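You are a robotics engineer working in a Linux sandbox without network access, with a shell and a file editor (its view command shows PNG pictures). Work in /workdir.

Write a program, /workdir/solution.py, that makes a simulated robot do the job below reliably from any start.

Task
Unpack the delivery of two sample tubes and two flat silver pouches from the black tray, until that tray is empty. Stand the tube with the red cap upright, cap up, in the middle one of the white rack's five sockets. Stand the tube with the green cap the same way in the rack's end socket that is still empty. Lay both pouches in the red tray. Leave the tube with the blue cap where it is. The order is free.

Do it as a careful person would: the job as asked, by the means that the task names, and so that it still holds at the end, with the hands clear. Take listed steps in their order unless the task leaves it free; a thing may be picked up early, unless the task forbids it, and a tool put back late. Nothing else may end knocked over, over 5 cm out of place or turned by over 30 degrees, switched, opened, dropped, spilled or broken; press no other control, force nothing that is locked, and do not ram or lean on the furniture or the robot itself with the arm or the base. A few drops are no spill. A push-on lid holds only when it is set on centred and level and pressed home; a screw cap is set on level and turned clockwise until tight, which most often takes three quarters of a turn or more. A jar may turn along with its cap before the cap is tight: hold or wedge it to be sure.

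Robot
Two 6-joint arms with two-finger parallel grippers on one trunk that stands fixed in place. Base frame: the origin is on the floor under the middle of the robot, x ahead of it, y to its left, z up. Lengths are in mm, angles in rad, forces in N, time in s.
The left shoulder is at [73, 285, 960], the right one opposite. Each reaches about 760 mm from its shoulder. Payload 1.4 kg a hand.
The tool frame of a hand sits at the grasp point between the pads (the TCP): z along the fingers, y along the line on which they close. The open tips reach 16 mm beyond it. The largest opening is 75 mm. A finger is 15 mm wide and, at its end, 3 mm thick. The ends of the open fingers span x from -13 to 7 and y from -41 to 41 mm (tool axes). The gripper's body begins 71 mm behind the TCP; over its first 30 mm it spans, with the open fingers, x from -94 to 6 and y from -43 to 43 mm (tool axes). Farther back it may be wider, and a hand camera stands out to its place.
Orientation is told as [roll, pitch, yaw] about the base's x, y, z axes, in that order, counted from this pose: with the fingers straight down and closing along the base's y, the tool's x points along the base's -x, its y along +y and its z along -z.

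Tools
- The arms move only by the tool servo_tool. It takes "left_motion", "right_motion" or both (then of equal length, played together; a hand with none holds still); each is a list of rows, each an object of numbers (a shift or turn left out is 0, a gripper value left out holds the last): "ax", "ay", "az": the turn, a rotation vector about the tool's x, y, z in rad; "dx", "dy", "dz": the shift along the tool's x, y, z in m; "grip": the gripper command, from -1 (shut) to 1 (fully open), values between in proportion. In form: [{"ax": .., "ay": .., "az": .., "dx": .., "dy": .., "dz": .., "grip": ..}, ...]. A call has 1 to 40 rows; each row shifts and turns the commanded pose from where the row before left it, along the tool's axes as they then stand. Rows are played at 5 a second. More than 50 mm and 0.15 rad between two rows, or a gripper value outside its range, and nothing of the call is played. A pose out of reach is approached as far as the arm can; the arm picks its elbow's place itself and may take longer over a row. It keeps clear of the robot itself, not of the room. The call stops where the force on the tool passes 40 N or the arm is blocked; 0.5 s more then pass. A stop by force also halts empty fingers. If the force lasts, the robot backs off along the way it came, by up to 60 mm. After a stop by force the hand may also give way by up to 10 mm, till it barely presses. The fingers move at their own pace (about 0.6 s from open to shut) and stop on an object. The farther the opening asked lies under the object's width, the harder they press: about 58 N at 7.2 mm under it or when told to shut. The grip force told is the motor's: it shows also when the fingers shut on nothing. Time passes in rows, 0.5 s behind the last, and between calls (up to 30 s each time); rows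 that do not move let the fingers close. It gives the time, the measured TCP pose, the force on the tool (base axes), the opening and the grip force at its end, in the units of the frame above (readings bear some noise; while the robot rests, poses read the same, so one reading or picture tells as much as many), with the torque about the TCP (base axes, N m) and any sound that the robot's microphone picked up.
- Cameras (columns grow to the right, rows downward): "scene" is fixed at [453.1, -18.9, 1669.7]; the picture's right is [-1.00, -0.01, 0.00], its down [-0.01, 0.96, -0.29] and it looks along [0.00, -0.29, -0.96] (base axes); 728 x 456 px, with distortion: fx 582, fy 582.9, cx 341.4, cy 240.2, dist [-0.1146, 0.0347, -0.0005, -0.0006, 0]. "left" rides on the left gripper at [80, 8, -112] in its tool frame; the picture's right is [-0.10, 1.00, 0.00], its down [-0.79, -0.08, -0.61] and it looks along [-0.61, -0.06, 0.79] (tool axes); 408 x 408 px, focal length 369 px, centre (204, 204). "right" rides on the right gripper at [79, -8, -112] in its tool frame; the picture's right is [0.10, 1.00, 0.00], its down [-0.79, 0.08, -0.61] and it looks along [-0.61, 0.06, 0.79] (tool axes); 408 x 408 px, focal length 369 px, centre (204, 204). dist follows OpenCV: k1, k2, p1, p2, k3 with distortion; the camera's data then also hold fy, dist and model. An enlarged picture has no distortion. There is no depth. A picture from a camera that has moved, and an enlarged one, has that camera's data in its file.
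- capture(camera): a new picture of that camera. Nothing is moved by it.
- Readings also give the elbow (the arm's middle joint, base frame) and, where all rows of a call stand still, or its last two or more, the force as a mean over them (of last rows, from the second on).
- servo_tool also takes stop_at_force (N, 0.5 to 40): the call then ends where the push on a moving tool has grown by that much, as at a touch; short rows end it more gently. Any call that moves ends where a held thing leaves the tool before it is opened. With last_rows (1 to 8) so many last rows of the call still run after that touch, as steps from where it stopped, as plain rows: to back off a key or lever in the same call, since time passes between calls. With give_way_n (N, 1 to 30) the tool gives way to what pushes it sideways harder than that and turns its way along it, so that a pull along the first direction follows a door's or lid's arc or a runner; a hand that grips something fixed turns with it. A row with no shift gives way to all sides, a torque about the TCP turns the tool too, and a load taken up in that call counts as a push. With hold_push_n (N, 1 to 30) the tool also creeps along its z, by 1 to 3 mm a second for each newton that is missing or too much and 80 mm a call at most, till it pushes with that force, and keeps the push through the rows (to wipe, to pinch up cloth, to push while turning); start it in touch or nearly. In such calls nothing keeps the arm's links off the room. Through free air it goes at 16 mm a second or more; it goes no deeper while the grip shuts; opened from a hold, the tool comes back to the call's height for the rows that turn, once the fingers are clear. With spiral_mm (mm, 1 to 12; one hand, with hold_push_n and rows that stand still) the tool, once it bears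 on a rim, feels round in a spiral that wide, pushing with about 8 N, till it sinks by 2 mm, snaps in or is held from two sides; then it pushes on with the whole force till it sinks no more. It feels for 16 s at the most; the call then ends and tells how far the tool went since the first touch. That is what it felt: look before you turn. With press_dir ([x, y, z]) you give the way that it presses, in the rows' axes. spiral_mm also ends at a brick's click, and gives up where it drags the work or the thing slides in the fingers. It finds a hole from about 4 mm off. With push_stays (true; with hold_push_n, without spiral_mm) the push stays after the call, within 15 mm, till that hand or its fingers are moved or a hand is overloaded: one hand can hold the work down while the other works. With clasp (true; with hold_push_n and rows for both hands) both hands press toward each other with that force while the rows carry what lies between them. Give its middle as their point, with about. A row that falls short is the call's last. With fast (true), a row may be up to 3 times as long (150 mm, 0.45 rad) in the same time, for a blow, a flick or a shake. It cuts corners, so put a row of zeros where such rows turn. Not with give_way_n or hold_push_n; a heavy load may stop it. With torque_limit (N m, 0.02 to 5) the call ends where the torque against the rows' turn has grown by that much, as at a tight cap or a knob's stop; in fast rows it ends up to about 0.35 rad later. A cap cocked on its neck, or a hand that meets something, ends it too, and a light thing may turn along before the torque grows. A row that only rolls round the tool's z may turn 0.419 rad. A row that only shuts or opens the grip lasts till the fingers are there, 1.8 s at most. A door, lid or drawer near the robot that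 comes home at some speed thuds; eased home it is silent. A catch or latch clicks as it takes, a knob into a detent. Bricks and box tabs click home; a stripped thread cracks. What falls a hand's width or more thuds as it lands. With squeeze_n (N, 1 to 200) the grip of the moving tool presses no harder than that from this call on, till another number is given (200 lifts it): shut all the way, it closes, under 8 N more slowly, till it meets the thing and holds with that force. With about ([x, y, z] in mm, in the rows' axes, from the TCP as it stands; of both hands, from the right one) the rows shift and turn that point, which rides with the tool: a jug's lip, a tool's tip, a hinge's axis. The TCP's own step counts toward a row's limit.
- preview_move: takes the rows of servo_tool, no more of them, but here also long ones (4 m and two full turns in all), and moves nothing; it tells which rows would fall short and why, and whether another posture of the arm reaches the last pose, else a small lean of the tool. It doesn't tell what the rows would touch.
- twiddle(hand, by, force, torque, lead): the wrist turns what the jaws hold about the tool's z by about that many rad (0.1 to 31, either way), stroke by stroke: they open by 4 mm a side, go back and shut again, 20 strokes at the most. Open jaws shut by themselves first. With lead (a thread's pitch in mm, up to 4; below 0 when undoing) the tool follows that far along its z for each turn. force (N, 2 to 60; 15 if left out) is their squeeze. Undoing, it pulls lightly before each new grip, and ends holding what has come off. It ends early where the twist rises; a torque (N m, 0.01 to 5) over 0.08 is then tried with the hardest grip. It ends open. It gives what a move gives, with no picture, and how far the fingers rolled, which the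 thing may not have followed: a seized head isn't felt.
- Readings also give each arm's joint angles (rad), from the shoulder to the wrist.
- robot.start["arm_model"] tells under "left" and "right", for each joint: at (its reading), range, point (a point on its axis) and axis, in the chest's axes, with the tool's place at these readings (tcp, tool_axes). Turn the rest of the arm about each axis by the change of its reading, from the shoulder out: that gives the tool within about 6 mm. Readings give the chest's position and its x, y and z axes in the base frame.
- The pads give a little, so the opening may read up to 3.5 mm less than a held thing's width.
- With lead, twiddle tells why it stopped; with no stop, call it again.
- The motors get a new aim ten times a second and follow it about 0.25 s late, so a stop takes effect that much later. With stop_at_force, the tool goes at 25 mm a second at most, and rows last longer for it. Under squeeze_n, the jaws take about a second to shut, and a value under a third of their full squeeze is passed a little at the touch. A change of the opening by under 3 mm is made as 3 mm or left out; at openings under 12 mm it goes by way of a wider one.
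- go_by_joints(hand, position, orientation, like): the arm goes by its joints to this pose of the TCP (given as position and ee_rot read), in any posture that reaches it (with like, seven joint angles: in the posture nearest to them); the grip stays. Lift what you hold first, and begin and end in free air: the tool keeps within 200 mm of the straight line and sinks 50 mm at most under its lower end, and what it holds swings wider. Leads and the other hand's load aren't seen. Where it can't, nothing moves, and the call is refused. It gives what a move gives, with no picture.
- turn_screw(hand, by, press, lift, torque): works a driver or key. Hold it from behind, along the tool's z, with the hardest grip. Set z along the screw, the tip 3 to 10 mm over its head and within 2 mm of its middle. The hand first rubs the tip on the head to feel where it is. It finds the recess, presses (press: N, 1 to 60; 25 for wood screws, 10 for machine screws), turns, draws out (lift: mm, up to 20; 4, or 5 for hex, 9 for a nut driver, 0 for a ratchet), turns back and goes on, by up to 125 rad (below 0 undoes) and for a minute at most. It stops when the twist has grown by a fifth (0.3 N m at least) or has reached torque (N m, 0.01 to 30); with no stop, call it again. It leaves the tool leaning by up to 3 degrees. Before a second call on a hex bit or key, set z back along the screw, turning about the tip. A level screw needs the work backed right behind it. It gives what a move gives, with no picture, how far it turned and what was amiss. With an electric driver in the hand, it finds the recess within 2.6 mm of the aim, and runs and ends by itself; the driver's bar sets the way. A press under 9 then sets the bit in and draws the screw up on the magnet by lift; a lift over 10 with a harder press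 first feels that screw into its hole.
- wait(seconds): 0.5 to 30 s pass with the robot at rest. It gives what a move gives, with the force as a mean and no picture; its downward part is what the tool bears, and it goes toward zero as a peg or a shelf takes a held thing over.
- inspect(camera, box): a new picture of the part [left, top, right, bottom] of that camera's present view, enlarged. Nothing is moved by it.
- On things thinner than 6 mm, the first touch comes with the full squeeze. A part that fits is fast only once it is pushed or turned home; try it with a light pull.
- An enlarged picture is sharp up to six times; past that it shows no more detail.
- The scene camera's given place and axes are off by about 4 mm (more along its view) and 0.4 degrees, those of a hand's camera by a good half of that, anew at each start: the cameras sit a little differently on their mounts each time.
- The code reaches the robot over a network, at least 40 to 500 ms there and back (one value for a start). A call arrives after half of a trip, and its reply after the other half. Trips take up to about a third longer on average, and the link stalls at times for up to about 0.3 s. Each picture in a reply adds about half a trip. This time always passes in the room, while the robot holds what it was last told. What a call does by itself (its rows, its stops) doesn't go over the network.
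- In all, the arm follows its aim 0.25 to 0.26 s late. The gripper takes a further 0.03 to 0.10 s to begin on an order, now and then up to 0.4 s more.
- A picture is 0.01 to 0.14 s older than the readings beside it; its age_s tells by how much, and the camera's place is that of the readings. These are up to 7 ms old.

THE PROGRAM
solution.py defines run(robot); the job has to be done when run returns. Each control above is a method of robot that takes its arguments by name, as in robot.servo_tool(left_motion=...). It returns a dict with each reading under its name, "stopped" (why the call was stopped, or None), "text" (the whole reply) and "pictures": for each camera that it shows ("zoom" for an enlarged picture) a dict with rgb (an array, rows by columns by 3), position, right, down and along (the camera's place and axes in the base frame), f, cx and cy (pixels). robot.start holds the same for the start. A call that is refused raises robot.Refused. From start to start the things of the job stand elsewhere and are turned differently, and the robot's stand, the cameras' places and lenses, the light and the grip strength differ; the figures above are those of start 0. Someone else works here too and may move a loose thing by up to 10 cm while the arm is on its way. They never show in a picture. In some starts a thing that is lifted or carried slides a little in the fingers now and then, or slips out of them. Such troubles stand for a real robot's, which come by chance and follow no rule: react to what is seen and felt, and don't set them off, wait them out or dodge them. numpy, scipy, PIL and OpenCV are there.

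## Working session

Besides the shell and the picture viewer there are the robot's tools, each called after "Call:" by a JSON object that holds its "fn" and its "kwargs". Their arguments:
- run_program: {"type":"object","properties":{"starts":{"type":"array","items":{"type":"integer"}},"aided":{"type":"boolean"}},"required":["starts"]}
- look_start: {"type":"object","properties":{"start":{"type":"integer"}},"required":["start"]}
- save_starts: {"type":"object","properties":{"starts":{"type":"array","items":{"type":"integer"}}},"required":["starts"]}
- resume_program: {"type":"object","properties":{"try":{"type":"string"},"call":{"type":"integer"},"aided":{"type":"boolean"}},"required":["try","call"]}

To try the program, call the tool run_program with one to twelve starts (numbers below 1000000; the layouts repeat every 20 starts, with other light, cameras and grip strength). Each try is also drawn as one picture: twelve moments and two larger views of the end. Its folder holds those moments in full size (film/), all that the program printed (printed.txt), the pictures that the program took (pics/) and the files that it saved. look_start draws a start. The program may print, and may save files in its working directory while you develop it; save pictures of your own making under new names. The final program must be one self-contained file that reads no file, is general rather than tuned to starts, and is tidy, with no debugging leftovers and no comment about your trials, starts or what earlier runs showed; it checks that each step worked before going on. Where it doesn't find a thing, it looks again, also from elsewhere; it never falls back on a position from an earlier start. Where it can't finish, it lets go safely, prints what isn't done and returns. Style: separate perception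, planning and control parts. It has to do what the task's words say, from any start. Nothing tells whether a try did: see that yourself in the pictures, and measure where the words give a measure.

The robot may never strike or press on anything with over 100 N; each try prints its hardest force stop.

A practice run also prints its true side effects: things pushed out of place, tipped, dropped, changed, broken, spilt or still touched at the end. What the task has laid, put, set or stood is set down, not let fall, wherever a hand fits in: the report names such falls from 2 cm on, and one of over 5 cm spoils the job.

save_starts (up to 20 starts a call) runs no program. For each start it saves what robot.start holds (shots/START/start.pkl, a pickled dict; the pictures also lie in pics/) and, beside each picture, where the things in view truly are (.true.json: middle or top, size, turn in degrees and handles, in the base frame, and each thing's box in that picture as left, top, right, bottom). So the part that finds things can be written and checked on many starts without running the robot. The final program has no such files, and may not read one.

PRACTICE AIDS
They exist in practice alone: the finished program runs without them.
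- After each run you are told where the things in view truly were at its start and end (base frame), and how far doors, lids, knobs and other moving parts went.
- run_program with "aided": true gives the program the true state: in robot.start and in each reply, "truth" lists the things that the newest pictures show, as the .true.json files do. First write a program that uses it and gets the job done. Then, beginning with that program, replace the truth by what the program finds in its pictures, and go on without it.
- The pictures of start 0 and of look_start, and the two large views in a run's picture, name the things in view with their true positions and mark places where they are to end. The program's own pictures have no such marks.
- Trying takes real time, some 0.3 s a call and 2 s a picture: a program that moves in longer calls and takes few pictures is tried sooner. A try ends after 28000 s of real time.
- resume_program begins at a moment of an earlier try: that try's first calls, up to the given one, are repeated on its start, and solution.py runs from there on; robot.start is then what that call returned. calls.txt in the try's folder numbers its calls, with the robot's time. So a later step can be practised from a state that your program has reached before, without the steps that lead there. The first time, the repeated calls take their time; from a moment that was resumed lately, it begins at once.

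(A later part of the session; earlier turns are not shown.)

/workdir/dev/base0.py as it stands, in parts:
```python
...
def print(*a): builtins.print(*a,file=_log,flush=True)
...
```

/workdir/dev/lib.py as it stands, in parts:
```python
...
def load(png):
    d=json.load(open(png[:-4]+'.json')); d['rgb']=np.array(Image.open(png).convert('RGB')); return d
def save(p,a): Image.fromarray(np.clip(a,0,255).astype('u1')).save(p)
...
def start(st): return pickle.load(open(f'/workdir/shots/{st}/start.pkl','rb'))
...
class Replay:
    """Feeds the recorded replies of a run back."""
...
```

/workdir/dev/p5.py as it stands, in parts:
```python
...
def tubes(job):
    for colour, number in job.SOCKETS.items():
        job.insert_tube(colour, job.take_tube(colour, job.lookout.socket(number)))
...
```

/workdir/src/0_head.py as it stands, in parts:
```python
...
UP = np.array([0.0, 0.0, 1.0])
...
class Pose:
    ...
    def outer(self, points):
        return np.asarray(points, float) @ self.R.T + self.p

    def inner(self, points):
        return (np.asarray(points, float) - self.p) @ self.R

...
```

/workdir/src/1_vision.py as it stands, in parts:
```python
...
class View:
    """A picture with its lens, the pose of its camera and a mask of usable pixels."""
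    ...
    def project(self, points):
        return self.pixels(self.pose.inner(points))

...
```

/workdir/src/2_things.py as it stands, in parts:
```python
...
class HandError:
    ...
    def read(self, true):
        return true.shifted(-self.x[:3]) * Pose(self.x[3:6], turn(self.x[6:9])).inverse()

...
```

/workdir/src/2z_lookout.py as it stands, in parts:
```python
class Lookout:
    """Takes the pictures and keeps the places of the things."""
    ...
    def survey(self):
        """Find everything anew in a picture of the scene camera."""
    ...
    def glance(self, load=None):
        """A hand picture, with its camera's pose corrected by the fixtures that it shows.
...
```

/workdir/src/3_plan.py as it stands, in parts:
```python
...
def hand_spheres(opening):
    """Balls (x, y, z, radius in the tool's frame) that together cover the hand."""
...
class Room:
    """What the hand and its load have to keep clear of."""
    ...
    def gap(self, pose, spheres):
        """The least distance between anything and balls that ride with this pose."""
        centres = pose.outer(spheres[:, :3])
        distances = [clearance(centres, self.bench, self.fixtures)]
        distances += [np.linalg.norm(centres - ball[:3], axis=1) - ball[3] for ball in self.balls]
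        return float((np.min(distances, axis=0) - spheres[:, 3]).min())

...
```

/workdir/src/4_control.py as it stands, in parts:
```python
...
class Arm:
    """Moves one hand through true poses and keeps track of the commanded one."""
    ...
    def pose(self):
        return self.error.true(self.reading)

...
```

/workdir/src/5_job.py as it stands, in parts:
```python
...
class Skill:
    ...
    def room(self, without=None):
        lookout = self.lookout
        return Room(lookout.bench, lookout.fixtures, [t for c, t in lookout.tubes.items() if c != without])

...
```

```bash
cd /workdir; cat > /tmp/t11.py <<'E'
exec(open('/workdir/dev/lib.py').read())
def note(*a,**k): pass
for spec in sys.argv[1:]:
    run,idx=spec.split(':'); idx=[int(i) for i in idx.split(',')]
    r=Replay(run); arm=Arm(r,'right'); lk=Lookout(r,arm)
    for i,(name,kw,rep) in enumerate(r.calls[:max(idx)+1]):
        if i==0: continue
        if name=='capture':
            r.i=i-1
            if kw['camera']=='scene': lk.survey()
            else: lk.glance()
        elif 'right_position' in rep: arm.reply=rep
        if i in idx:
            h=arm.pose; room=Room(lk.bench,lk.fixtures,[lk.tubes['blue']])
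            print(run,i,'hand',h.p.round(),'axis',(h.axis*57).round(),'x',(h.R[:,0]*57).round(),'gap %.1f'%room.gap(h,hand_spheres(46)),'blue top in tool',h.inner(lk.tubes['blue'].outer(UP*85)).round(),'F',rep['right_wrist_force'],'elbow',rep['right_elbow'])
            print('    rack top corners in tool',h.inner(lk.fixtures['rack'].outer([[-106,-18,40],[-40,-18,40],[40,-18,40]])).round().tolist())
E
python3 /tmp/t11.py 022_start7:28,58,59,137,116 022_start6:120,121,136,177,304; python3 - <<'E'
import pickle,numpy as np
np.set_printoptions(precision=1,suppress=True)
c=pickle.load(open('/workdir/runs/022_start7/calls.pkl','rb')); m=c[0][2]['arm_model']['right']
A=np.array(m['tool_axes']); 
for p,a in zip(m['point'],m['axis']): print(A@(np.array(p)-m['tcp']), A@a)
E
```

```text
022_start7 28 hand [ 584. -245.  792.] axis [  1.   2. -57.] x [ 3. 57.  2.] gap 0.4 blue top in tool [  -8. -167.  -36.] F [2.1, -0.3, 2.6] elbow [328.0, -301.0, 1050.1]
    rack top corners in tool [[-28.0, -193.0, 13.0], [-25.0, -127.0, 14.0], [-22.0, -47.0, 16.0]]
022_start7 58 hand [ 479. -333.  781.] axis [ -5. -28. -49.] x [ -8. -49.  28.] gap 7.4 blue top in tool [-44.  69. -77.] F [-0.3, -0.6, 5.6] elbow [296.9, -252.0, 1103.0]
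    rack top corners in tool [[-50.0, 91.0, -22.0], [-60.0, 26.0, -28.0], [-71.0, -53.0, -34.0]]
022_start7 59 hand [ 480. -333.  781.] axis [ -5. -29. -49.] x [ -7. -49.  29.] gap 7.4 blue top in tool [-44.  70. -77.] F [-3.2, -0.5, 17.0] elbow [298.2, -250.1, 1101.1]
    rack top corners in tool [[-51.0, 91.0, -23.0], [-60.0, 26.0, -28.0], [-70.0, -53.0, -35.0]]
022_start7 116 hand [ 511. -349.  764.] axis [  1.  -0. -57.] x [-57.   5.  -1.] gap 12.1 blue top in tool [ 92.  95. -63.] F [1.5, -0.2, 6.3] elbow [314.0, -333.1, 1078.0]
    rack top corners in tool [[117.0, 73.0, -13.0], [51.0, 79.0, -12.0], [-29.0, 86.0, -11.0]]
022_start7 137 hand [ 479. -407.  765.] axis [  5.  29. -49.] x [ 9. 48. 29.] gap 12.2 blue top in tool [158. -80.  26.] F [-2.5, 1.3, 4.8] elbow [270.8, -427.1, 1096.9]
    rack top corners in tool [[112.0, -102.0, 56.0], [122.0, -37.0, 62.0], [134.0, 42.0, 69.0]]
022_start6 120 hand [ 469. -449.  784.] axis [ -9. -27. -49.] x [-17. -47.  28.] gap 25.9 blue top in tool [-44.  94. -74.] F [-5.2, 0.4, 9.2] elbow [300.9, -313.0, 1104.0]
    rack top corners in tool [[-47.0, 113.0, -18.0], [-66.0, 51.0, -29.0], [-90.0, -24.0, -42.0]]
022_start6 121 hand [ 471. -450.  784.] axis [-10. -27. -49.] x [-15. -47.  29.] gap 24.4 blue top in tool [-45.  96. -73.] F [-5.5, 0.0, 20.2] elbow [303.1, -312.9, 1101.1]
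    rack top corners in tool [[-49.0, 114.0, -17.0], [-67.0, 52.0, -29.0], [-88.0, -24.0, -43.0]]
022_start6 136 hand [ 474. -454.  782.] axis [-12. -26. -49.] x [-20. -45.  28.] gap 23.2 blue top in tool [-42.  94. -74.] F [-6.7, 1.5, 16.3] elbow [318.0, -317.0, 1071.9]
    rack top corners in tool [[-43.0, 109.0, -17.0], [-66.0, 48.0, -31.0], [-94.0, -25.0, -48.0]]
022_start6 177 hand [ 526. -509.  772.] axis [ 18.  24. -49.] x [12. 48. 28.] gap 13.3 blue top in tool [ 136. -132.  -12.] F [-5.7, 4.0, 7.4] elbow [275.0, -470.9, 1027.1]
    rack top corners in tool [[90.0, -158.0, 15.0], [104.0, -97.0, 35.0], [121.0, -23.0, 61.0]]
022_start6 304 hand [ 571. -442.  758.] axis [  6.  -2. -57.] x [28. 50.  2.] gap 3.0 blue top in tool [   8. -158.  -86.] F [-0.3, 0.1, 5.6] elbow [306.0, -390.8, 1064.9]
    rack top corners in tool [[-22.0, -176.0, -38.0], [11.0, -119.0, -31.0], [51.0, -51.0, -22.0]]
[253.2  17.   18.1] [ 0.  0. -1.]
[233.4  16.  -22.9] [-0.1  1.   0. ]
[233.4  16.  -22.9] [0. 0. 0.]
[ 203.7   15.6 -285.2] [-0.1  1.   0. ]
[ -44.     0.4 -240.3] [-0.1  1.   0. ]
[ -83.4   -2.4 -166.2] [ 1.   0.1 -0. ]
[ -44.   -0. -131.] [-0.  0.  1.]
```

```bash
cd /workdir; python3 - <<'E'
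import pickle,numpy as np,cv2
from PIL import Image
import glob
print(sorted(glob.glob('runs/022_start7/film/*'))[:20])
c=pickle.load(open('/workdir/runs/022_start7/calls.pkl','rb'))
ims=[np.asarray(c[0][2]['pictures']['scene']['rgb'])]
c=pickle.load(open('/workdir/runs/022_start17/calls.pkl','rb'))
ims+=[np.asarray(x[2]['pictures']['scene']['rgb']) for x in c if x[0]=='capture' and x[1]['camera']=='scene'][1:2]
Image.fromarray(np.hstack(ims)).save('/tmp/m.png')
E
```

```text
['runs/022_start7/film/00_0s.png', 'runs/022_start7/film/01_31s.png', 'runs/022_start7/film/02_52s.png', 'runs/022_start7/film/03_89s.png', 'runs/022_start7/film/04_125s.png', 'runs/022_start7/film/05_171s.png', 'runs/022_start7/film/06_207s.png', 'runs/022_start7/film/07_288s.png', 'runs/022_start7/film/08_390s.png', 'runs/022_start7/film/09_468s.png', 'runs/022_start7/film/10_519s.png', 'runs/022_start7/film/11_564s.png']
```

View /tmp/m.png

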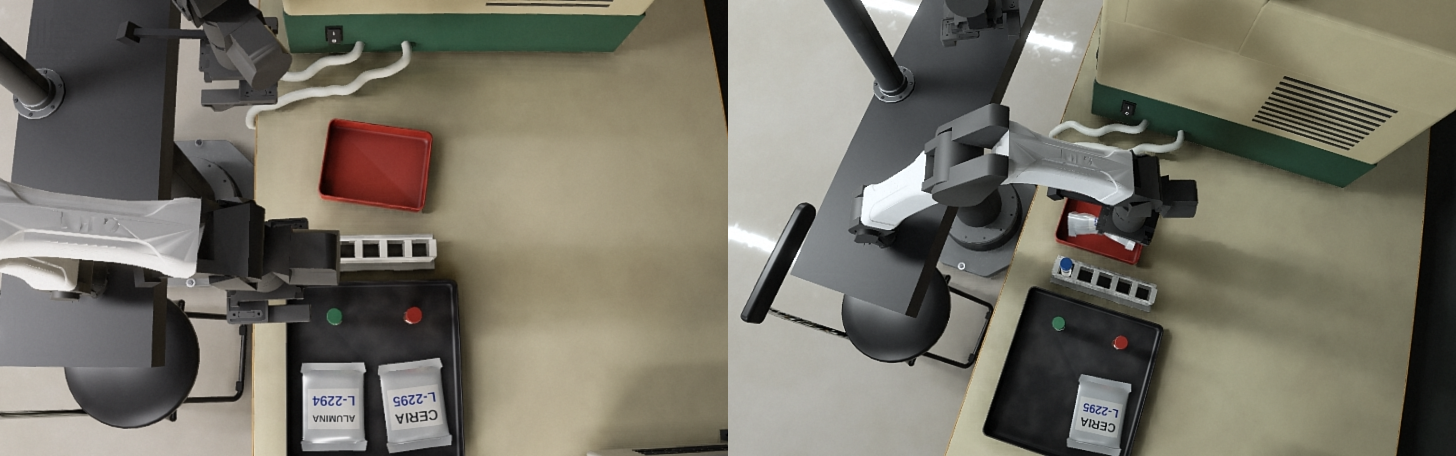

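```bash
cd /workdir; cat > /tmp/t12.py <<'E'
exec(open('/workdir/dev/lib.py').read())
def note(*a,**k): pass
ims=[]
def show(v,h,w,label):
    c=v.project(h.outer([-30,0,-80])); S=5; R=75
    M=np.array([[S,0,-(c[0]-R)*S],[0,S,-(c[1]-R)*S]],float)
    im=cv2.warpAffine((255*(v.rgb.clip(0,255)/255)**.55).astype('u1'),M,(2*R*S,2*R*S),flags=cv2.INTER_CUBIC)
    P=lambda p: tuple(((v.project(h.outer(p))-.5)*S+M[:,2]).round().astype(int).tolist())
    for x,y,z,r in hand_spheres(w):
        cv2.circle(im,P([x,y,z]),int(r*v.focal[0]/v.pose.inner(h.outer([x,y,z]))[2]*S),(255,255,0),1)
    cv2.line(im,P([-44,-80,-78]),P([-44,80,-78]),(255,0,0),2)
    cv2.putText(im,label,(3,24),0,.8,(255,255,0)); ims.append(cv2.resize(im,(500,500),interpolation=cv2.INTER_AREA))
for st,side in eval(sys.argv[1]):
    s=start(st)
    class R: start=s
    a=Arm(R,side); show(View(s['pictures']['scene']),a.pose,75,f'{st} {side}')
while len(ims)%3: ims.append(ims[0]*0)
save('/tmp/m.png',np.vstack([np.hstack(ims[i:i+3]) for i in range(0,len(ims),3)]))
E
python3 /tmp/t12.py "[(10,'right'),(1,'right'),(4,'left'),(2,'right'),(7,'left'),(9,'right')]"
```

```text
(no output)
```

View /tmp/m.png

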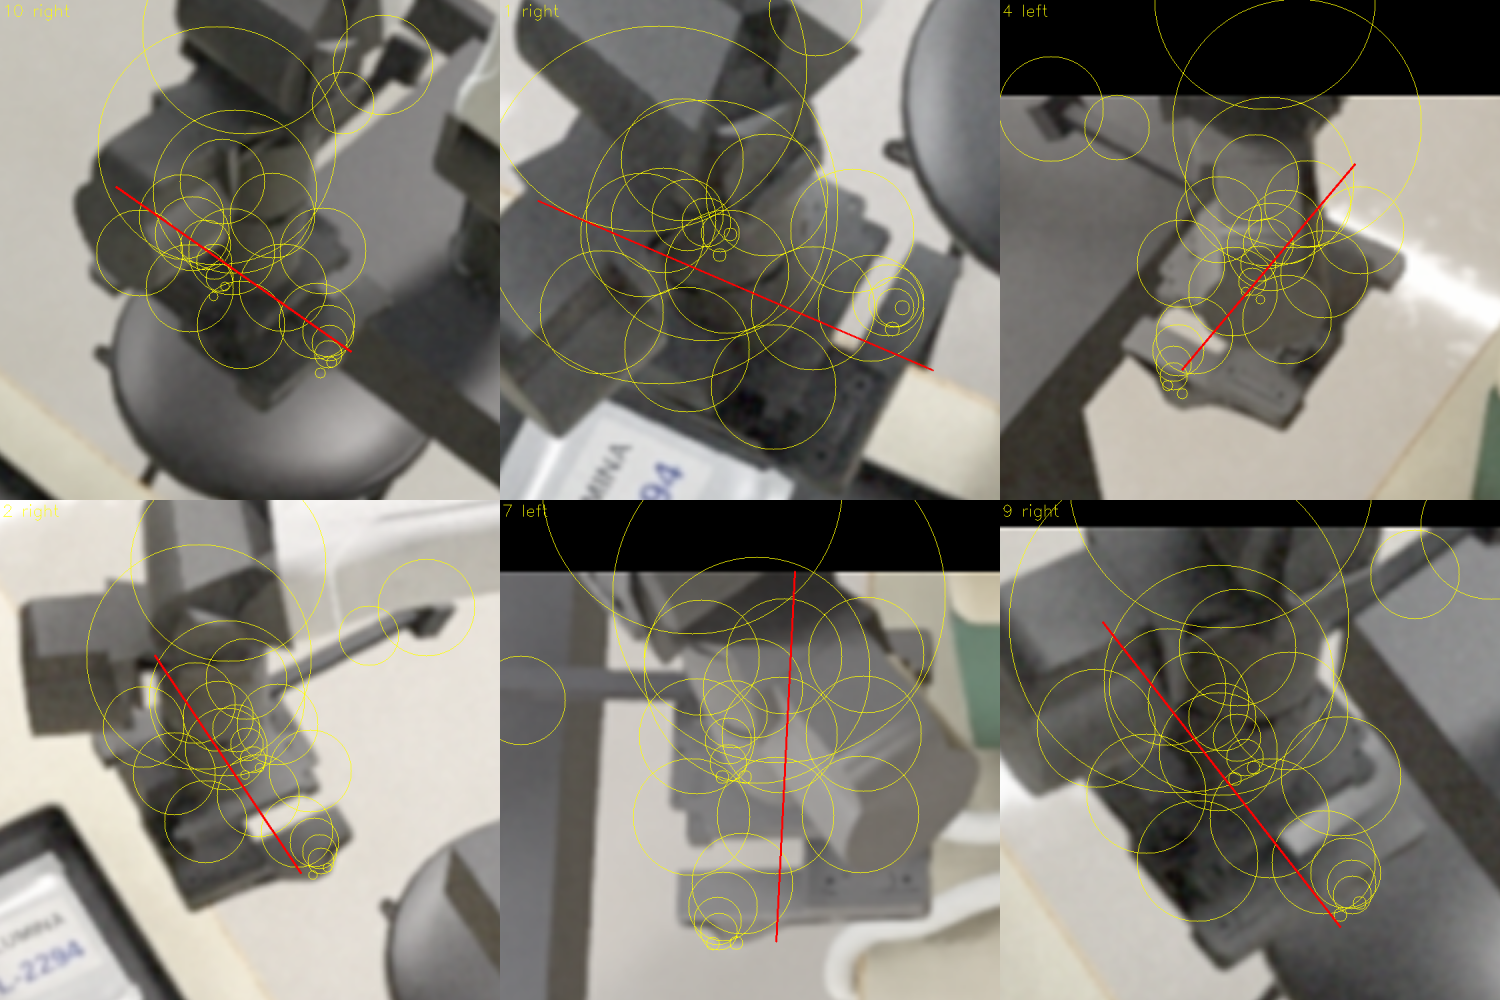

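```bash
cd /workdir; ls; wc -l src/*; cat dev/build.sh; cat src/0_head.py src/1_vision.py
```

```text
__pycache__
dev
pics
runs
shots
sim
solution.py
src
src_old
start0
  106 src/0_head.py
  437 src/1_vision.py
  365 src/2_things.py
  200 src/2z_lookout.py
  371 src/3_plan.py
  112 src/4_control.py
  500 src/5_job.py
 2091 total
#!/bin/bash
# build.sh [extra files]: development build with logging
cd /workdir; cat src/*.py "$@" dev/debug.py > solution.py; python3 -m py_compile solution.py; date
"""Unpack two sample tubes and two pouches from the black tray.

Parts: geometry, perception (pictures -> places of things and of the hand),
planning (places -> hand poses), control (hand poses -> robot calls), the job.
Lengths are in mm, angles in rad.
"""
import itertools
from dataclasses import dataclass, field

import cv2
import numpy as np
from scipy.spatial import KDTree

# ----------------------------------------------------------------------------
# Geometry
# ----------------------------------------------------------------------------

UP = np.array([0.0, 0.0, 1.0])
FINGERS_DOWN = np.diag([-1.0, 1.0, -1.0])
DEG = np.pi / 180


def turn(vector):
    return cv2.Rodrigues(np.asarray(vector, float))[0]


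def turn_vector(matrix):
    return cv2.Rodrigues(np.ascontiguousarray(matrix))[0].ravel()


def unit(vector):
    return vector / (np.linalg.norm(vector, axis=-1, keepdims=True) + 1e-12)


def wrap(angle, period=2 * np.pi):
    return (angle + period / 2) % period - period / 2


def bearing(vector):
    return float(np.arctan2(vector[1], vector[0]))


def level(angle):
    """The level unit vector with this bearing."""
    return np.array([np.cos(angle), np.sin(angle), 0.0])


def apart(a, b):
    """Distance between two points as seen from above."""
    return float(np.hypot(a[0] - b[0], a[1] - b[1]))


def lean(axis):
    """Angle between an axis and the vertical."""
    return float(np.arccos(np.clip(axis[2], -1, 1)))


def swing(a, b):
    """The shortest turn that takes unit vector a to unit vector b."""
    normal = np.cross(a, b)
    return turn(unit(normal) * np.arctan2(np.linalg.norm(normal), a @ b))


@dataclass(frozen=True, eq=False)
class Pose:
    p: np.ndarray
    R: np.ndarray = field(default_factory=lambda: np.eye(3))

    @staticmethod
    def flat(x, y, z, yaw=0.0):
        return Pose(np.array([x, y, z], float), turn(UP * yaw))

    @property
    def yaw(self):
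        return bearing(self.R[:, 0])

    @property
    def axis(self):
        return self.R[:, 2]

    def __mul__(self, other):
        return Pose(self.p + self.R @ other.p, self.R @ other.R)

    def inverse(self):
        return Pose(-self.R.T @ self.p, self.R.T)

    def outer(self, points):
        return np.asarray(points, float) @ self.R.T + self.p

    def inner(self, points):
        return (np.asarray(points, float) - self.p) @ self.R

    def shifted(self, shift):
        return Pose(self.p + shift, self.R)

    def at_height(self, z):
        return Pose(np.array([self.p[0], self.p[1], z]), self.R)

    def toward(self, other, share):
        return Pose(self.p + share * (other.p - self.p),
                    self.R @ turn(share * turn_vector(self.R.T @ other.R)))

    def angle_to(self, other):
        return float(np.linalg.norm(turn_vector(self.R.T @ other.R)))


# ----------------------------------------------------------------------------
# Perception: pictures, shapes and fitting
# ----------------------------------------------------------------------------

class View:
    """A picture with its lens, the pose of its camera and a mask of usable pixels."""

    def __init__(self, picture):
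        self.rgb = cv2.GaussianBlur(np.asarray(picture["rgb"], np.float32), (0, 0), 0.8)
        self.log = np.log(self.rgb + 8)
        axes = np.array([picture["right"], picture["down"], picture["along"]], float).T
        u, _, vt = np.linalg.svd(axes)
        self.pose = Pose(np.array(picture["position"], float), u @ vt)
        self.focal = np.array([picture["f"], picture.get("fy", picture["f"])], float)
        self.centre = np.array([picture["cx"], picture["cy"]], float)
        self.dist = np.array(picture.get("dist", np.zeros(5)), float)
        self.usable = np.ones(self.rgb.shape[:2], np.uint8)
        self._channels = {}

    def pixels(self, local):
        """Pixels of points given in the camera's frame; far outside for unseen ones."""
        depth = np.maximum(local[..., 2], 1.0)
        x, y = local[..., 0] / depth, local[..., 1] / depth
        r2 = x * x + y * y
        if self.dist.any():
            k1, k2, p1, p2, k3 = self.dist
            gain = np.where(r2 < 1.5, 1 + r2 * (k1 + r2 * (k2 + r2 * k3)), 1.0)
            x, y = (x * gain + 2 * p1 * x * y + p2 * (r2 + 2 * x * x),
                    y * gain + 2 * p2 * x * y + p1 * (r2 + 2 * y * y))
        return np.clip(np.stack([x, y], -1) * self.focal + self.centre, -9000, 9000)

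    def project(self, points):
        return self.pixels(self.pose.inner(points))

    def ray(self, pixel):
        seen = ((np.asarray(pixel, float) - self.centre) / self.focal).reshape(1, 1, 2)
        x, y = cv2.undistortPoints(seen, np.eye(3), self.dist).ravel()
        return self.pose.R @ unit(np.array([x, y, 1.0]))

    def on_level(self, pixel, z):
        ray = self.ray(pixel)
        return self.pose.p + ray * (z - self.pose.p[2]) / min(ray[2], -1e-3)

    @staticmethod
    def sample(image, pixels):
        at = np.asarray(pixels, np.float32) - 0.5
        return cv2.remap(image, at[..., 0], at[..., 1], cv2.INTER_LINEAR,
                         borderMode=cv2.BORDER_REPLICATE)

    def sees(self, pixels, border=2):
        height, width = self.usable.shape
        u, v = pixels[..., 0], pixels[..., 1]
        inside = (u > border) & (u < width - border) & (v > border) & (v < height - border)
        return inside & (self.usable[np.clip(v, 0, height - 1).astype(int),
                                     np.clip(u, 0, width - 1).astype(int)] > 0)

    def silhouette(self, points, margin=0):
        """Mask of the convex hull of these points."""
        mask = np.zeros_like(self.usable)
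        local = self.pose.inner(points)
        local = local[local[:, 2] > 15]
        if len(local) >= 3:
            hull = cv2.convexHull(self.pixels(local).astype(np.int32))
            cv2.fillConvexPoly(mask, hull, 1)
            if margin:
                cv2.polylines(mask, [hull], True, 1, 2 * margin)
        return mask > 0

    def channel(self, name):
        """An image that is high on things of that kind and steps down at their edges."""
        if name not in self._channels:
            r, g, b = cv2.split(self.rgb)
            self._channels[name] = {
                "dark": lambda: (b - r - g) / 100,
                "white": lambda: b / 100,
                "red": lambda: (r - 1.3 * g) / 70,
                "green": lambda: (g - 1.2 * r) / 60,
                "blue": lambda: (b - 1.2 * r) / 80,
            }[name]()
        return self._channels[name]

    def learn_channel(self, name, colour):
        """Add a channel that is high where the picture has this colour."""
        self._channels[name] = -np.minimum(np.linalg.norm(self.rgb - colour, axis=2), 110) / 90

    def coloured(self, name):
        """Mask of the strongly red, green or blue pixels."""
        r, g, b = cv2.split(self.rgb + 4)
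        if name == "red":
            return (r > 1.6 * g) & (r > 1.5 * b) & (g - b < 0.18 * (r - b)) & (r > 45)
        if name == "green":
            return (g > 1.35 * r) & (g > 1.1 * b) & (g > 45)
        return (b > 2.2 * r) & (b > 1.3 * g) & (g > 1.35 * r) & (b > 55)


def block(low, high):
    return np.array([[x, y, z] for x in (low[0], high[0]) for y in (low[1], high[1])
                     for z in (low[2], high[2])], float)


def rounded_outline(half_x, half_y, radius, spacing):
    """Points and outward normals round a rectangle with rounded corners."""
    points, normals = [], []
    for side, (out, along) in enumerate([(half_x, half_y), (half_y, half_x)] * 2):
        frame = turn(UP * side * np.pi / 2)
        straight = along - radius
        for s in np.linspace(-straight, straight, int(2 * straight / spacing) + 1):
            points.append(frame @ [out, s, 0])
            normals.append(frame[:, 0])
        for angle in (22 * DEG, 45 * DEG, 68 * DEG):
            points.append(frame @ ([out - radius, straight, 0] + radius * level(angle)))
            normals.append(frame @ level(angle))
    return np.array(points), np.array(normals)


def inset(x, y, half_x, half_y):
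    """How far inside a rectangle these points lie (below 0 outside)."""
    return np.minimum(half_x - np.abs(x), half_y - np.abs(y))


class Tray:
    """An open tray; its origin is under its middle."""
    FLOOR = 4.0

    def __init__(self, half_x, half_y, height, corner, foot_inset, foot_z, channel):
        self.half = np.array([half_x, half_y])
        self.height, self.channel = height, channel
        self.radius = float(np.hypot(half_x, half_y))
        rim, self.normals = rounded_outline(half_x, half_y, corner, 6)
        self.rings = np.stack([rim + UP * height, rim - self.normals * foot_inset + UP * foot_z])
        self.hull = self.rings.reshape(-1, 3)

    def edges(self, eye):
        """Points of the outline as seen from eye, outward directions and tangents."""
        rays = self.rings - eye
        outermost = ((rays * self.normals).sum(-1) / np.maximum(-rays[..., 2], 1)).argmax(0)
        points = self.rings[outermost, np.arange(len(self.normals))]
        return points, self.normals, np.cross(UP, self.normals)

    def pattern(self, x, y):
        depth = inset(x, y, *self.half)
        return (depth > 0) & (depth < 7), (depth < -2) & (depth > -9)

    def distance(self, points):
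        """Distance of points from the walls."""
        x, y, z = points.T
        return np.hypot(np.maximum(np.abs(inset(x, y, *self.half) - 2.5) - 2.5, 0),
                        np.maximum(z - self.height, 0))


class Rack:
    """Five square sockets in a row along x; its origin is under its middle."""
    channel = "white"
    height, FLOOR, PITCH, radius = 40.0, 5.0, 40.0, 118.0
    half = np.array([107.0, 30.0])
    BOXES = ([((-107, -30, 0), (107, 30, 5)), ((-100, 14, 5), (100, 18, 40)),
              ((-100, -18, 5), (100, -14, 40))]
             + [((c - 6, -14, 5), (c + 6, 14, 40)) for c in range(-100, 101, 40)])
    hull = np.vstack([block((-107, -30, 0), (107, 30, 5)), block((-106, -18, 5), (106, 18, 40))])

    def __init__(self):
        lines = []
        for s in (1, -1):
            lines += [((-98, 18 * s, 40), (98, 18 * s, 40), (0, s, 0), 4),
                      ((106 * s, -12, 40), (106 * s, 12, 40), (s, 0, 0), 2),
                      ((-105, 30 * s, 5), (105, 30 * s, 5), (0, s, 0), 6)]
            for c in range(-80, 81, 40):
                lines += [((c - 12, 14 * s, 40), (c + 12, 14 * s, 40), (0, -s, 0), 4),
                          ((c + 14 * s, -12, 40), (c + 14 * s, 12, 40), (-s, 0, 0), 3)]
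        samples = []
        for a, b, normal, spacing in lines:
            a, b = np.array(a, float), np.array(b, float)
            count = int(np.linalg.norm(b - a) / spacing)
            samples += [(a + (b - a) * (i + 0.5) / count, normal, unit(b - a)) for i in range(count)]
        self.points, self.normals, self.tangents = (np.array(c, float) for c in zip(*samples))

    def edges(self, eye):
        points = self.points.copy()
        points[(points[:, 2] < 6) & (((eye - points) * self.normals).sum(1) > 0), 2] = 0
        start = points + 0.3 * self.normals
        rays = eye - start + 1e-9
        clear = np.ones(len(points), bool)
        for low, high in self.BOXES:
            near, far = (low - start) / rays, (high - start) / rays
            enter, leave = np.minimum(near, far).max(1), np.maximum(near, far).min(1)
            clear &= ~((leave > enter) & (enter > 1e-3))
        return points[clear], self.normals[clear], self.tangents[clear]

    def pattern(self, x, y):
        depth = inset(x, y, 106, 18)
        hole = (inset(wrap(x, self.PITCH), y, 14, 14) > 0) & (np.abs(x) < 100)
        return (depth > 0) & ~hole, hole | ((depth < 0) & (depth > -10) & (np.abs(y) < 18))

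    def distance(self, points):
        return np.min([np.linalg.norm(np.maximum(np.abs(points) - corner, 0), axis=1)
                       for corner in ((107, 30, 5), (106, 18, 40))], axis=0)


class Cylinder:
    """A cylinder round z."""

    def __init__(self, radius, low, high, channel, ends=(True, True), sides=True):
        self.radius, self.low, self.high = radius, low, high
        self.channel, self.ends, self.sides = channel, ends, sides
        self.normals = np.array([level(a) for a in np.arange(0, 360, 9) * DEG])
        self.hull = np.vstack([self.normals * radius + UP * z for z in (low, high)])

    def edges(self, eye):
        points, outward, tangents = ([np.zeros((0, 3))] for _ in range(3))
        facing = self.normals @ eye > self.radius
        for z, sign, wanted in zip((self.low, self.high), (-1, 1), self.ends):
            normals = self.normals[facing != ((eye[2] - z) * sign > 0)]
            if wanted:
                points.append(normals * self.radius + UP * z)
                outward.append(normals + UP * sign)
                tangents.append(np.cross(UP, normals))
        distance = np.hypot(eye[0], eye[1])
        if self.sides and distance > self.radius:
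            heights = np.arange(self.low + 1.5, self.high - 1, 2.0)[:, None]
            for sign in (-1, 1):
                normal = level(bearing(eye) + sign * np.arccos(self.radius / distance))
                points.append(normal * self.radius + UP * heights)
                outward.append(np.tile(normal, (len(heights), 1)))
                tangents.append(np.tile(UP, (len(heights), 1)))
        return np.vstack(points), np.vstack(outward), np.vstack(tangents)


BLACK_TRAY = Tray(139.5, 149.5, 28.3, 12.0, 1.5, 4.0, "dark")
RED_TRAY = Tray(90.5, 70.5, 28.5, 14.0, 3.0, 1.5, "red")
FIXTURES = {"black tray": BLACK_TRAY, "red tray": RED_TRAY, "rack": Rack()}
RACK = FIXTURES["rack"]
SOCKET_DEPTH = RACK.height - RACK.FLOOR

# A tube's origin is the middle of its foot.
TUBE_LENGTH, CAP_HEIGHT, CAP_RADIUS = 85.0, 13.0, 11.6
CAP_MIDDLE = TUBE_LENGTH - CAP_HEIGHT / 2
MOST_LEAN = 20 * DEG
CAPS = {colour: Cylinder(CAP_RADIUS, TUBE_LENGTH - CAP_HEIGHT, TUBE_LENGTH, colour)
        for colour in ("red", "green", "blue")}
FILLING_SIDES = Cylinder(8.55, 3.3, 48.0, "filling", ends=(False, False))
FILLING_END = Cylinder(8.55, 3.3, 48.0, "filling", ends=(True, False), sides=False)
TUBE = Cylinder(CAP_RADIUS, 0.0, TUBE_LENGTH, None)
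POUCH_HALF, POUCH_THICKNESS, POUCH_COUNT = np.array([69.0, 47.0]), 12.0, 2
POUCH_AREA = 4 * POUCH_HALF.prod()


@dataclass
class Edges:
    """Where the outline of one shape was found in a picture."""
    points: np.ndarray
    normals: np.ndarray
    found: np.ndarray
    weights: np.ndarray

    def misses(self, view, local):
        return ((view.pixels(local.outer(self.points)) - self.found) * self.normals).sum(1)


def find_edges(view, shape, local, reach, free=None):
    """Seek a shape's outline within reach pixels; local is its pose in the camera's frame."""
    points, outward, tangents = shape.edges(local.inner(np.zeros(3)))
    pixels = view.pixels(local.outer(points))
    keep = view.sees(pixels, 3) & (local.outer(points)[:, 2] > 20)
    if free is not None:
        keep[keep] = free[pixels[keep, 1].astype(int), pixels[keep, 0].astype(int)]
    points, outward, tangents, pixels = points[keep], outward[keep], tangents[keep], pixels[keep]
    if not len(points):
        return Edges(points, pixels, pixels, np.zeros(0))
    along = unit(view.pixels(local.outer(points + 0.5 * tangents)) - pixels)
    normals = np.stack([-along[:, 1], along[:, 0]], 1)
    outside = view.pixels(local.outer(points + 0.5 * outward)) - pixels
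    normals *= np.sign((outside * normals).sum(1))[:, None]
    steps = np.arange(-reach - 1.5, reach + 1.6, 0.5)
    lines = pixels[:, None] + normals[:, None] * steps[:, None]
    image = view.channel(shape.channel)
    profile = sum(view.sample(image, lines + along[:, None] * s) for s in (-1.5, 0, 1.5)) / 3
    drop, steps = profile[:, :-4] - profile[:, 4:], steps[2:-2]
    merit = np.minimum(drop, 0.3 + 0.05 * drop) * np.exp(-0.5 * (steps / reach) ** 2)
    rows, best = np.arange(len(points)), merit[:, 1:-1].argmax(1) + 1
    for _ in range(3):
        here = drop[rows, best]
        best = np.clip(best + (drop[rows, best + 1] > here) - (drop[rows, best - 1] > here),
                       1, len(steps) - 2)
    before, peak, after = drop[rows, best - 1], drop[rows, best], drop[rows, best + 1]
    fine = 0.5 * (before - after) / np.minimum(before - 2 * peak + after, -1e-6)
    offsets = steps[best] + 0.5 * np.clip(fine, -1, 1)
    return Edges(points, normals, pixels + normals * offsets[:, None],
                 np.clip((peak - 0.04) / 0.1, 0, 1))


@dataclass
class Fit:
    x: np.ndarray
    covariance: np.ndarray
    matched: np.ndarray
    sought: np.ndarray

    @property
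    def shares(self):
        return self.matched / np.maximum(self.sought, 1)


def fit_shapes(view, shapes, place, mean, covariance, reaches, guess=None, free=None):
    """Fit parameters x, under a Gaussian prior, so that the shapes' outlines lie on edges.

    place(x) gives each shape's pose in the camera's frame.
    """
    x = np.array(mean if guess is None else guess, float)
    prior = np.linalg.inv(covariance)
    nudges = np.sqrt(np.diag(covariance)) * 1e-3
    free = free or [None] * len(shapes)
    for reach in reaches:
        edges = [find_edges(view, shape, local, reach, mask)
                 for shape, local, mask in zip(shapes, place(x), free)]

        def misses(at):
            return [e.misses(view, local) for e, local in zip(edges, place(at))]

        strength = np.concatenate([e.weights for e in edges])
        here = np.concatenate(misses(x))
        slope = np.stack([(np.concatenate(misses(x + step)) - here) / step.sum()
                          for step in np.diag(nudges)], 1)
        change = np.zeros_like(x)
        for _ in range(5):
            weights = 0.5 * strength / (1 + ((here + slope @ change) / (reach / 3)) ** 2) ** 2
            information = (slope.T * weights) @ slope + prior
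            change = -np.linalg.solve(information, (slope.T * weights) @ here + prior @ (x - mean))
        x = x + change
    matched = [(e.weights * (np.abs(m) < 1.5)).sum() for e, m in zip(edges, misses(x))]
    return Fit(x, np.linalg.inv(information), np.array(matched),
               np.array([len(e.weights) for e in edges]))


def spread(*deviations):
    return np.diag(np.square(np.array(deviations, float)))


class Plan:
    """A view redrawn as seen from above, true to scale on one level."""

    def __init__(self, view, z, region, step):
        (x0, y0), (x1, y1) = region
        self.view, self.z, self.step = view, z, step
        self.x, self.y = np.meshgrid(np.arange(x0, x1, step), np.arange(y0, y1, step))
        self.points = np.stack([self.x, self.y, np.full_like(self.x, z)], -1)
        self.pixels = view.project(self.points)
        self.seen = view.sees(self.pixels)

    def redraw(self, image):
        return self.view.sample(np.asarray(image, np.float32), self.pixels)

    def usual(self, values):
        return float(np.median(values[self.seen]))

    def best_match(self, evidence, pattern, radius, angles):
        """Score and pose of the pattern that has most evidence inside and least around it."""
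        count = int(radius / self.step) + 1
        x, y = np.meshgrid(*[np.arange(-count, count + 1) * self.step] * 2)
        evidence = np.where(self.seen, evidence, 0).astype(np.float32)
        best = (-np.inf, None)
        for angle in angles:
            c, s = np.cos(angle), np.sin(angle)
            inside, around = pattern(c * x + s * y, c * y - s * x)
            kernel = (inside / inside.sum() - around / around.sum()).astype(np.float32)
            scores = cv2.filter2D(evidence, -1, kernel, borderType=cv2.BORDER_CONSTANT)
            at = np.unravel_index(scores.argmax(), scores.shape)
            if scores[at] > best[0]:
                best = (float(scores[at]), Pose.flat(self.x[at], self.y[at], self.z, angle))
        return best


def around(point, radius):
    return (point[0] - radius, point[1] - radius), (point[0] + radius, point[1] + radius)


def search_fixture(view, shape, bench, region, angles=None):
    """Score and rough pose of a tray or the rack."""
    plan = Plan(view, bench + shape.height, region, 2.0 if shape is RACK else 3.5)
    if not plan.seen.any():
        return 0.0, None
    red, green, blue = cv2.split(np.log(plan.redraw(view.rgb) + 8))
    light, cold = green - plan.usual(green), blue - green - plan.usual(blue - green)
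    if shape is RED_TRAY:
        evidence = np.clip(2 * (red - green - 0.4), -0.5, 0.5)
    elif shape is RACK:
        evidence = np.clip(light + np.minimum(2 * cold, 0.3), -0.5, 0.6)
    else:
        evidence = np.clip(np.minimum(-light - 0.3, 5 * (cold - 0.07)), -0.4, 0.4)
    if angles is None:
        angles = np.arange(-90, 90, 3) * DEG
    score, pose = plan.best_match(evidence, shape.pattern, shape.radius + 20, angles)
    return score, pose.at_height(bench)


def refine_fixture(view, shape, pose, reaches=(8, 5, 3, 3), free=None, rise=0.01):
    """A fixture's pose fitted to its edges, and the fit."""
    to_camera = view.pose.inverse()
    fit = fit_shapes(view, [shape], lambda x: [to_camera * Pose.flat(*x)],
                     np.r_[pose.p, pose.yaw], spread(8, 8, rise, 4 * DEG), reaches, free=[free])
    return Pose.flat(*fit.x), fit


def find_bench(view, region, heights):
    """The height of the bench, from the size at which a tray shows."""
    angles = np.arange(-90, 90, 4.5) * DEG
    for shape in (RED_TRAY, BLACK_TRAY):
        found = [search_fixture(view, shape, z, region, angles) for z in heights]
        found = sorted((f for f in found if f[1]), key=lambda f: -f[0])[:3]
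        fits = [refine_fixture(view, shape, pose, (8, 5, 3, 3), rise=40) for _, pose in found]
        fits = [(fit.matched[0], pose.p[2]) for pose, fit in fits if fit.shares[0] > 0.7]
        if fits:
            return max(fits)[1]
    return None


def refine_bench(view, fixtures):
    """The bench's height and the fixtures' poses, fitted together."""
    names, to_camera = list(fixtures), view.pose.inverse()

    def poses(x):
        return [Pose.flat(a, b, x[0], yaw) for a, b, yaw in x[1:].reshape(-1, 3)]

    mean = np.concatenate([[fixtures[names[0]].p[2]]]
                          + [np.r_[fixtures[n].p[:2], fixtures[n].yaw] for n in names])
    fit = fit_shapes(view, [FIXTURES[n] for n in names], lambda x: [to_camera * p for p in poses(x)],
                     mean, spread(15, *[8, 8, 2 * DEG] * len(names)), (4, 3, 3))
    return float(fit.x[0]), dict(zip(names, poses(fit.x)))


def find_fixture(view, shape, bench, region, free=None):
    _, pose = search_fixture(view, shape, bench, region)
    if pose is None:
        return None
    pose, fit = refine_fixture(view, shape, pose, (5, 3, 3) if shape is RACK else (8, 5, 3, 3), free)
    return pose if fit.shares[0] > 0.4 and fit.matched[0] > 30 else None
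```

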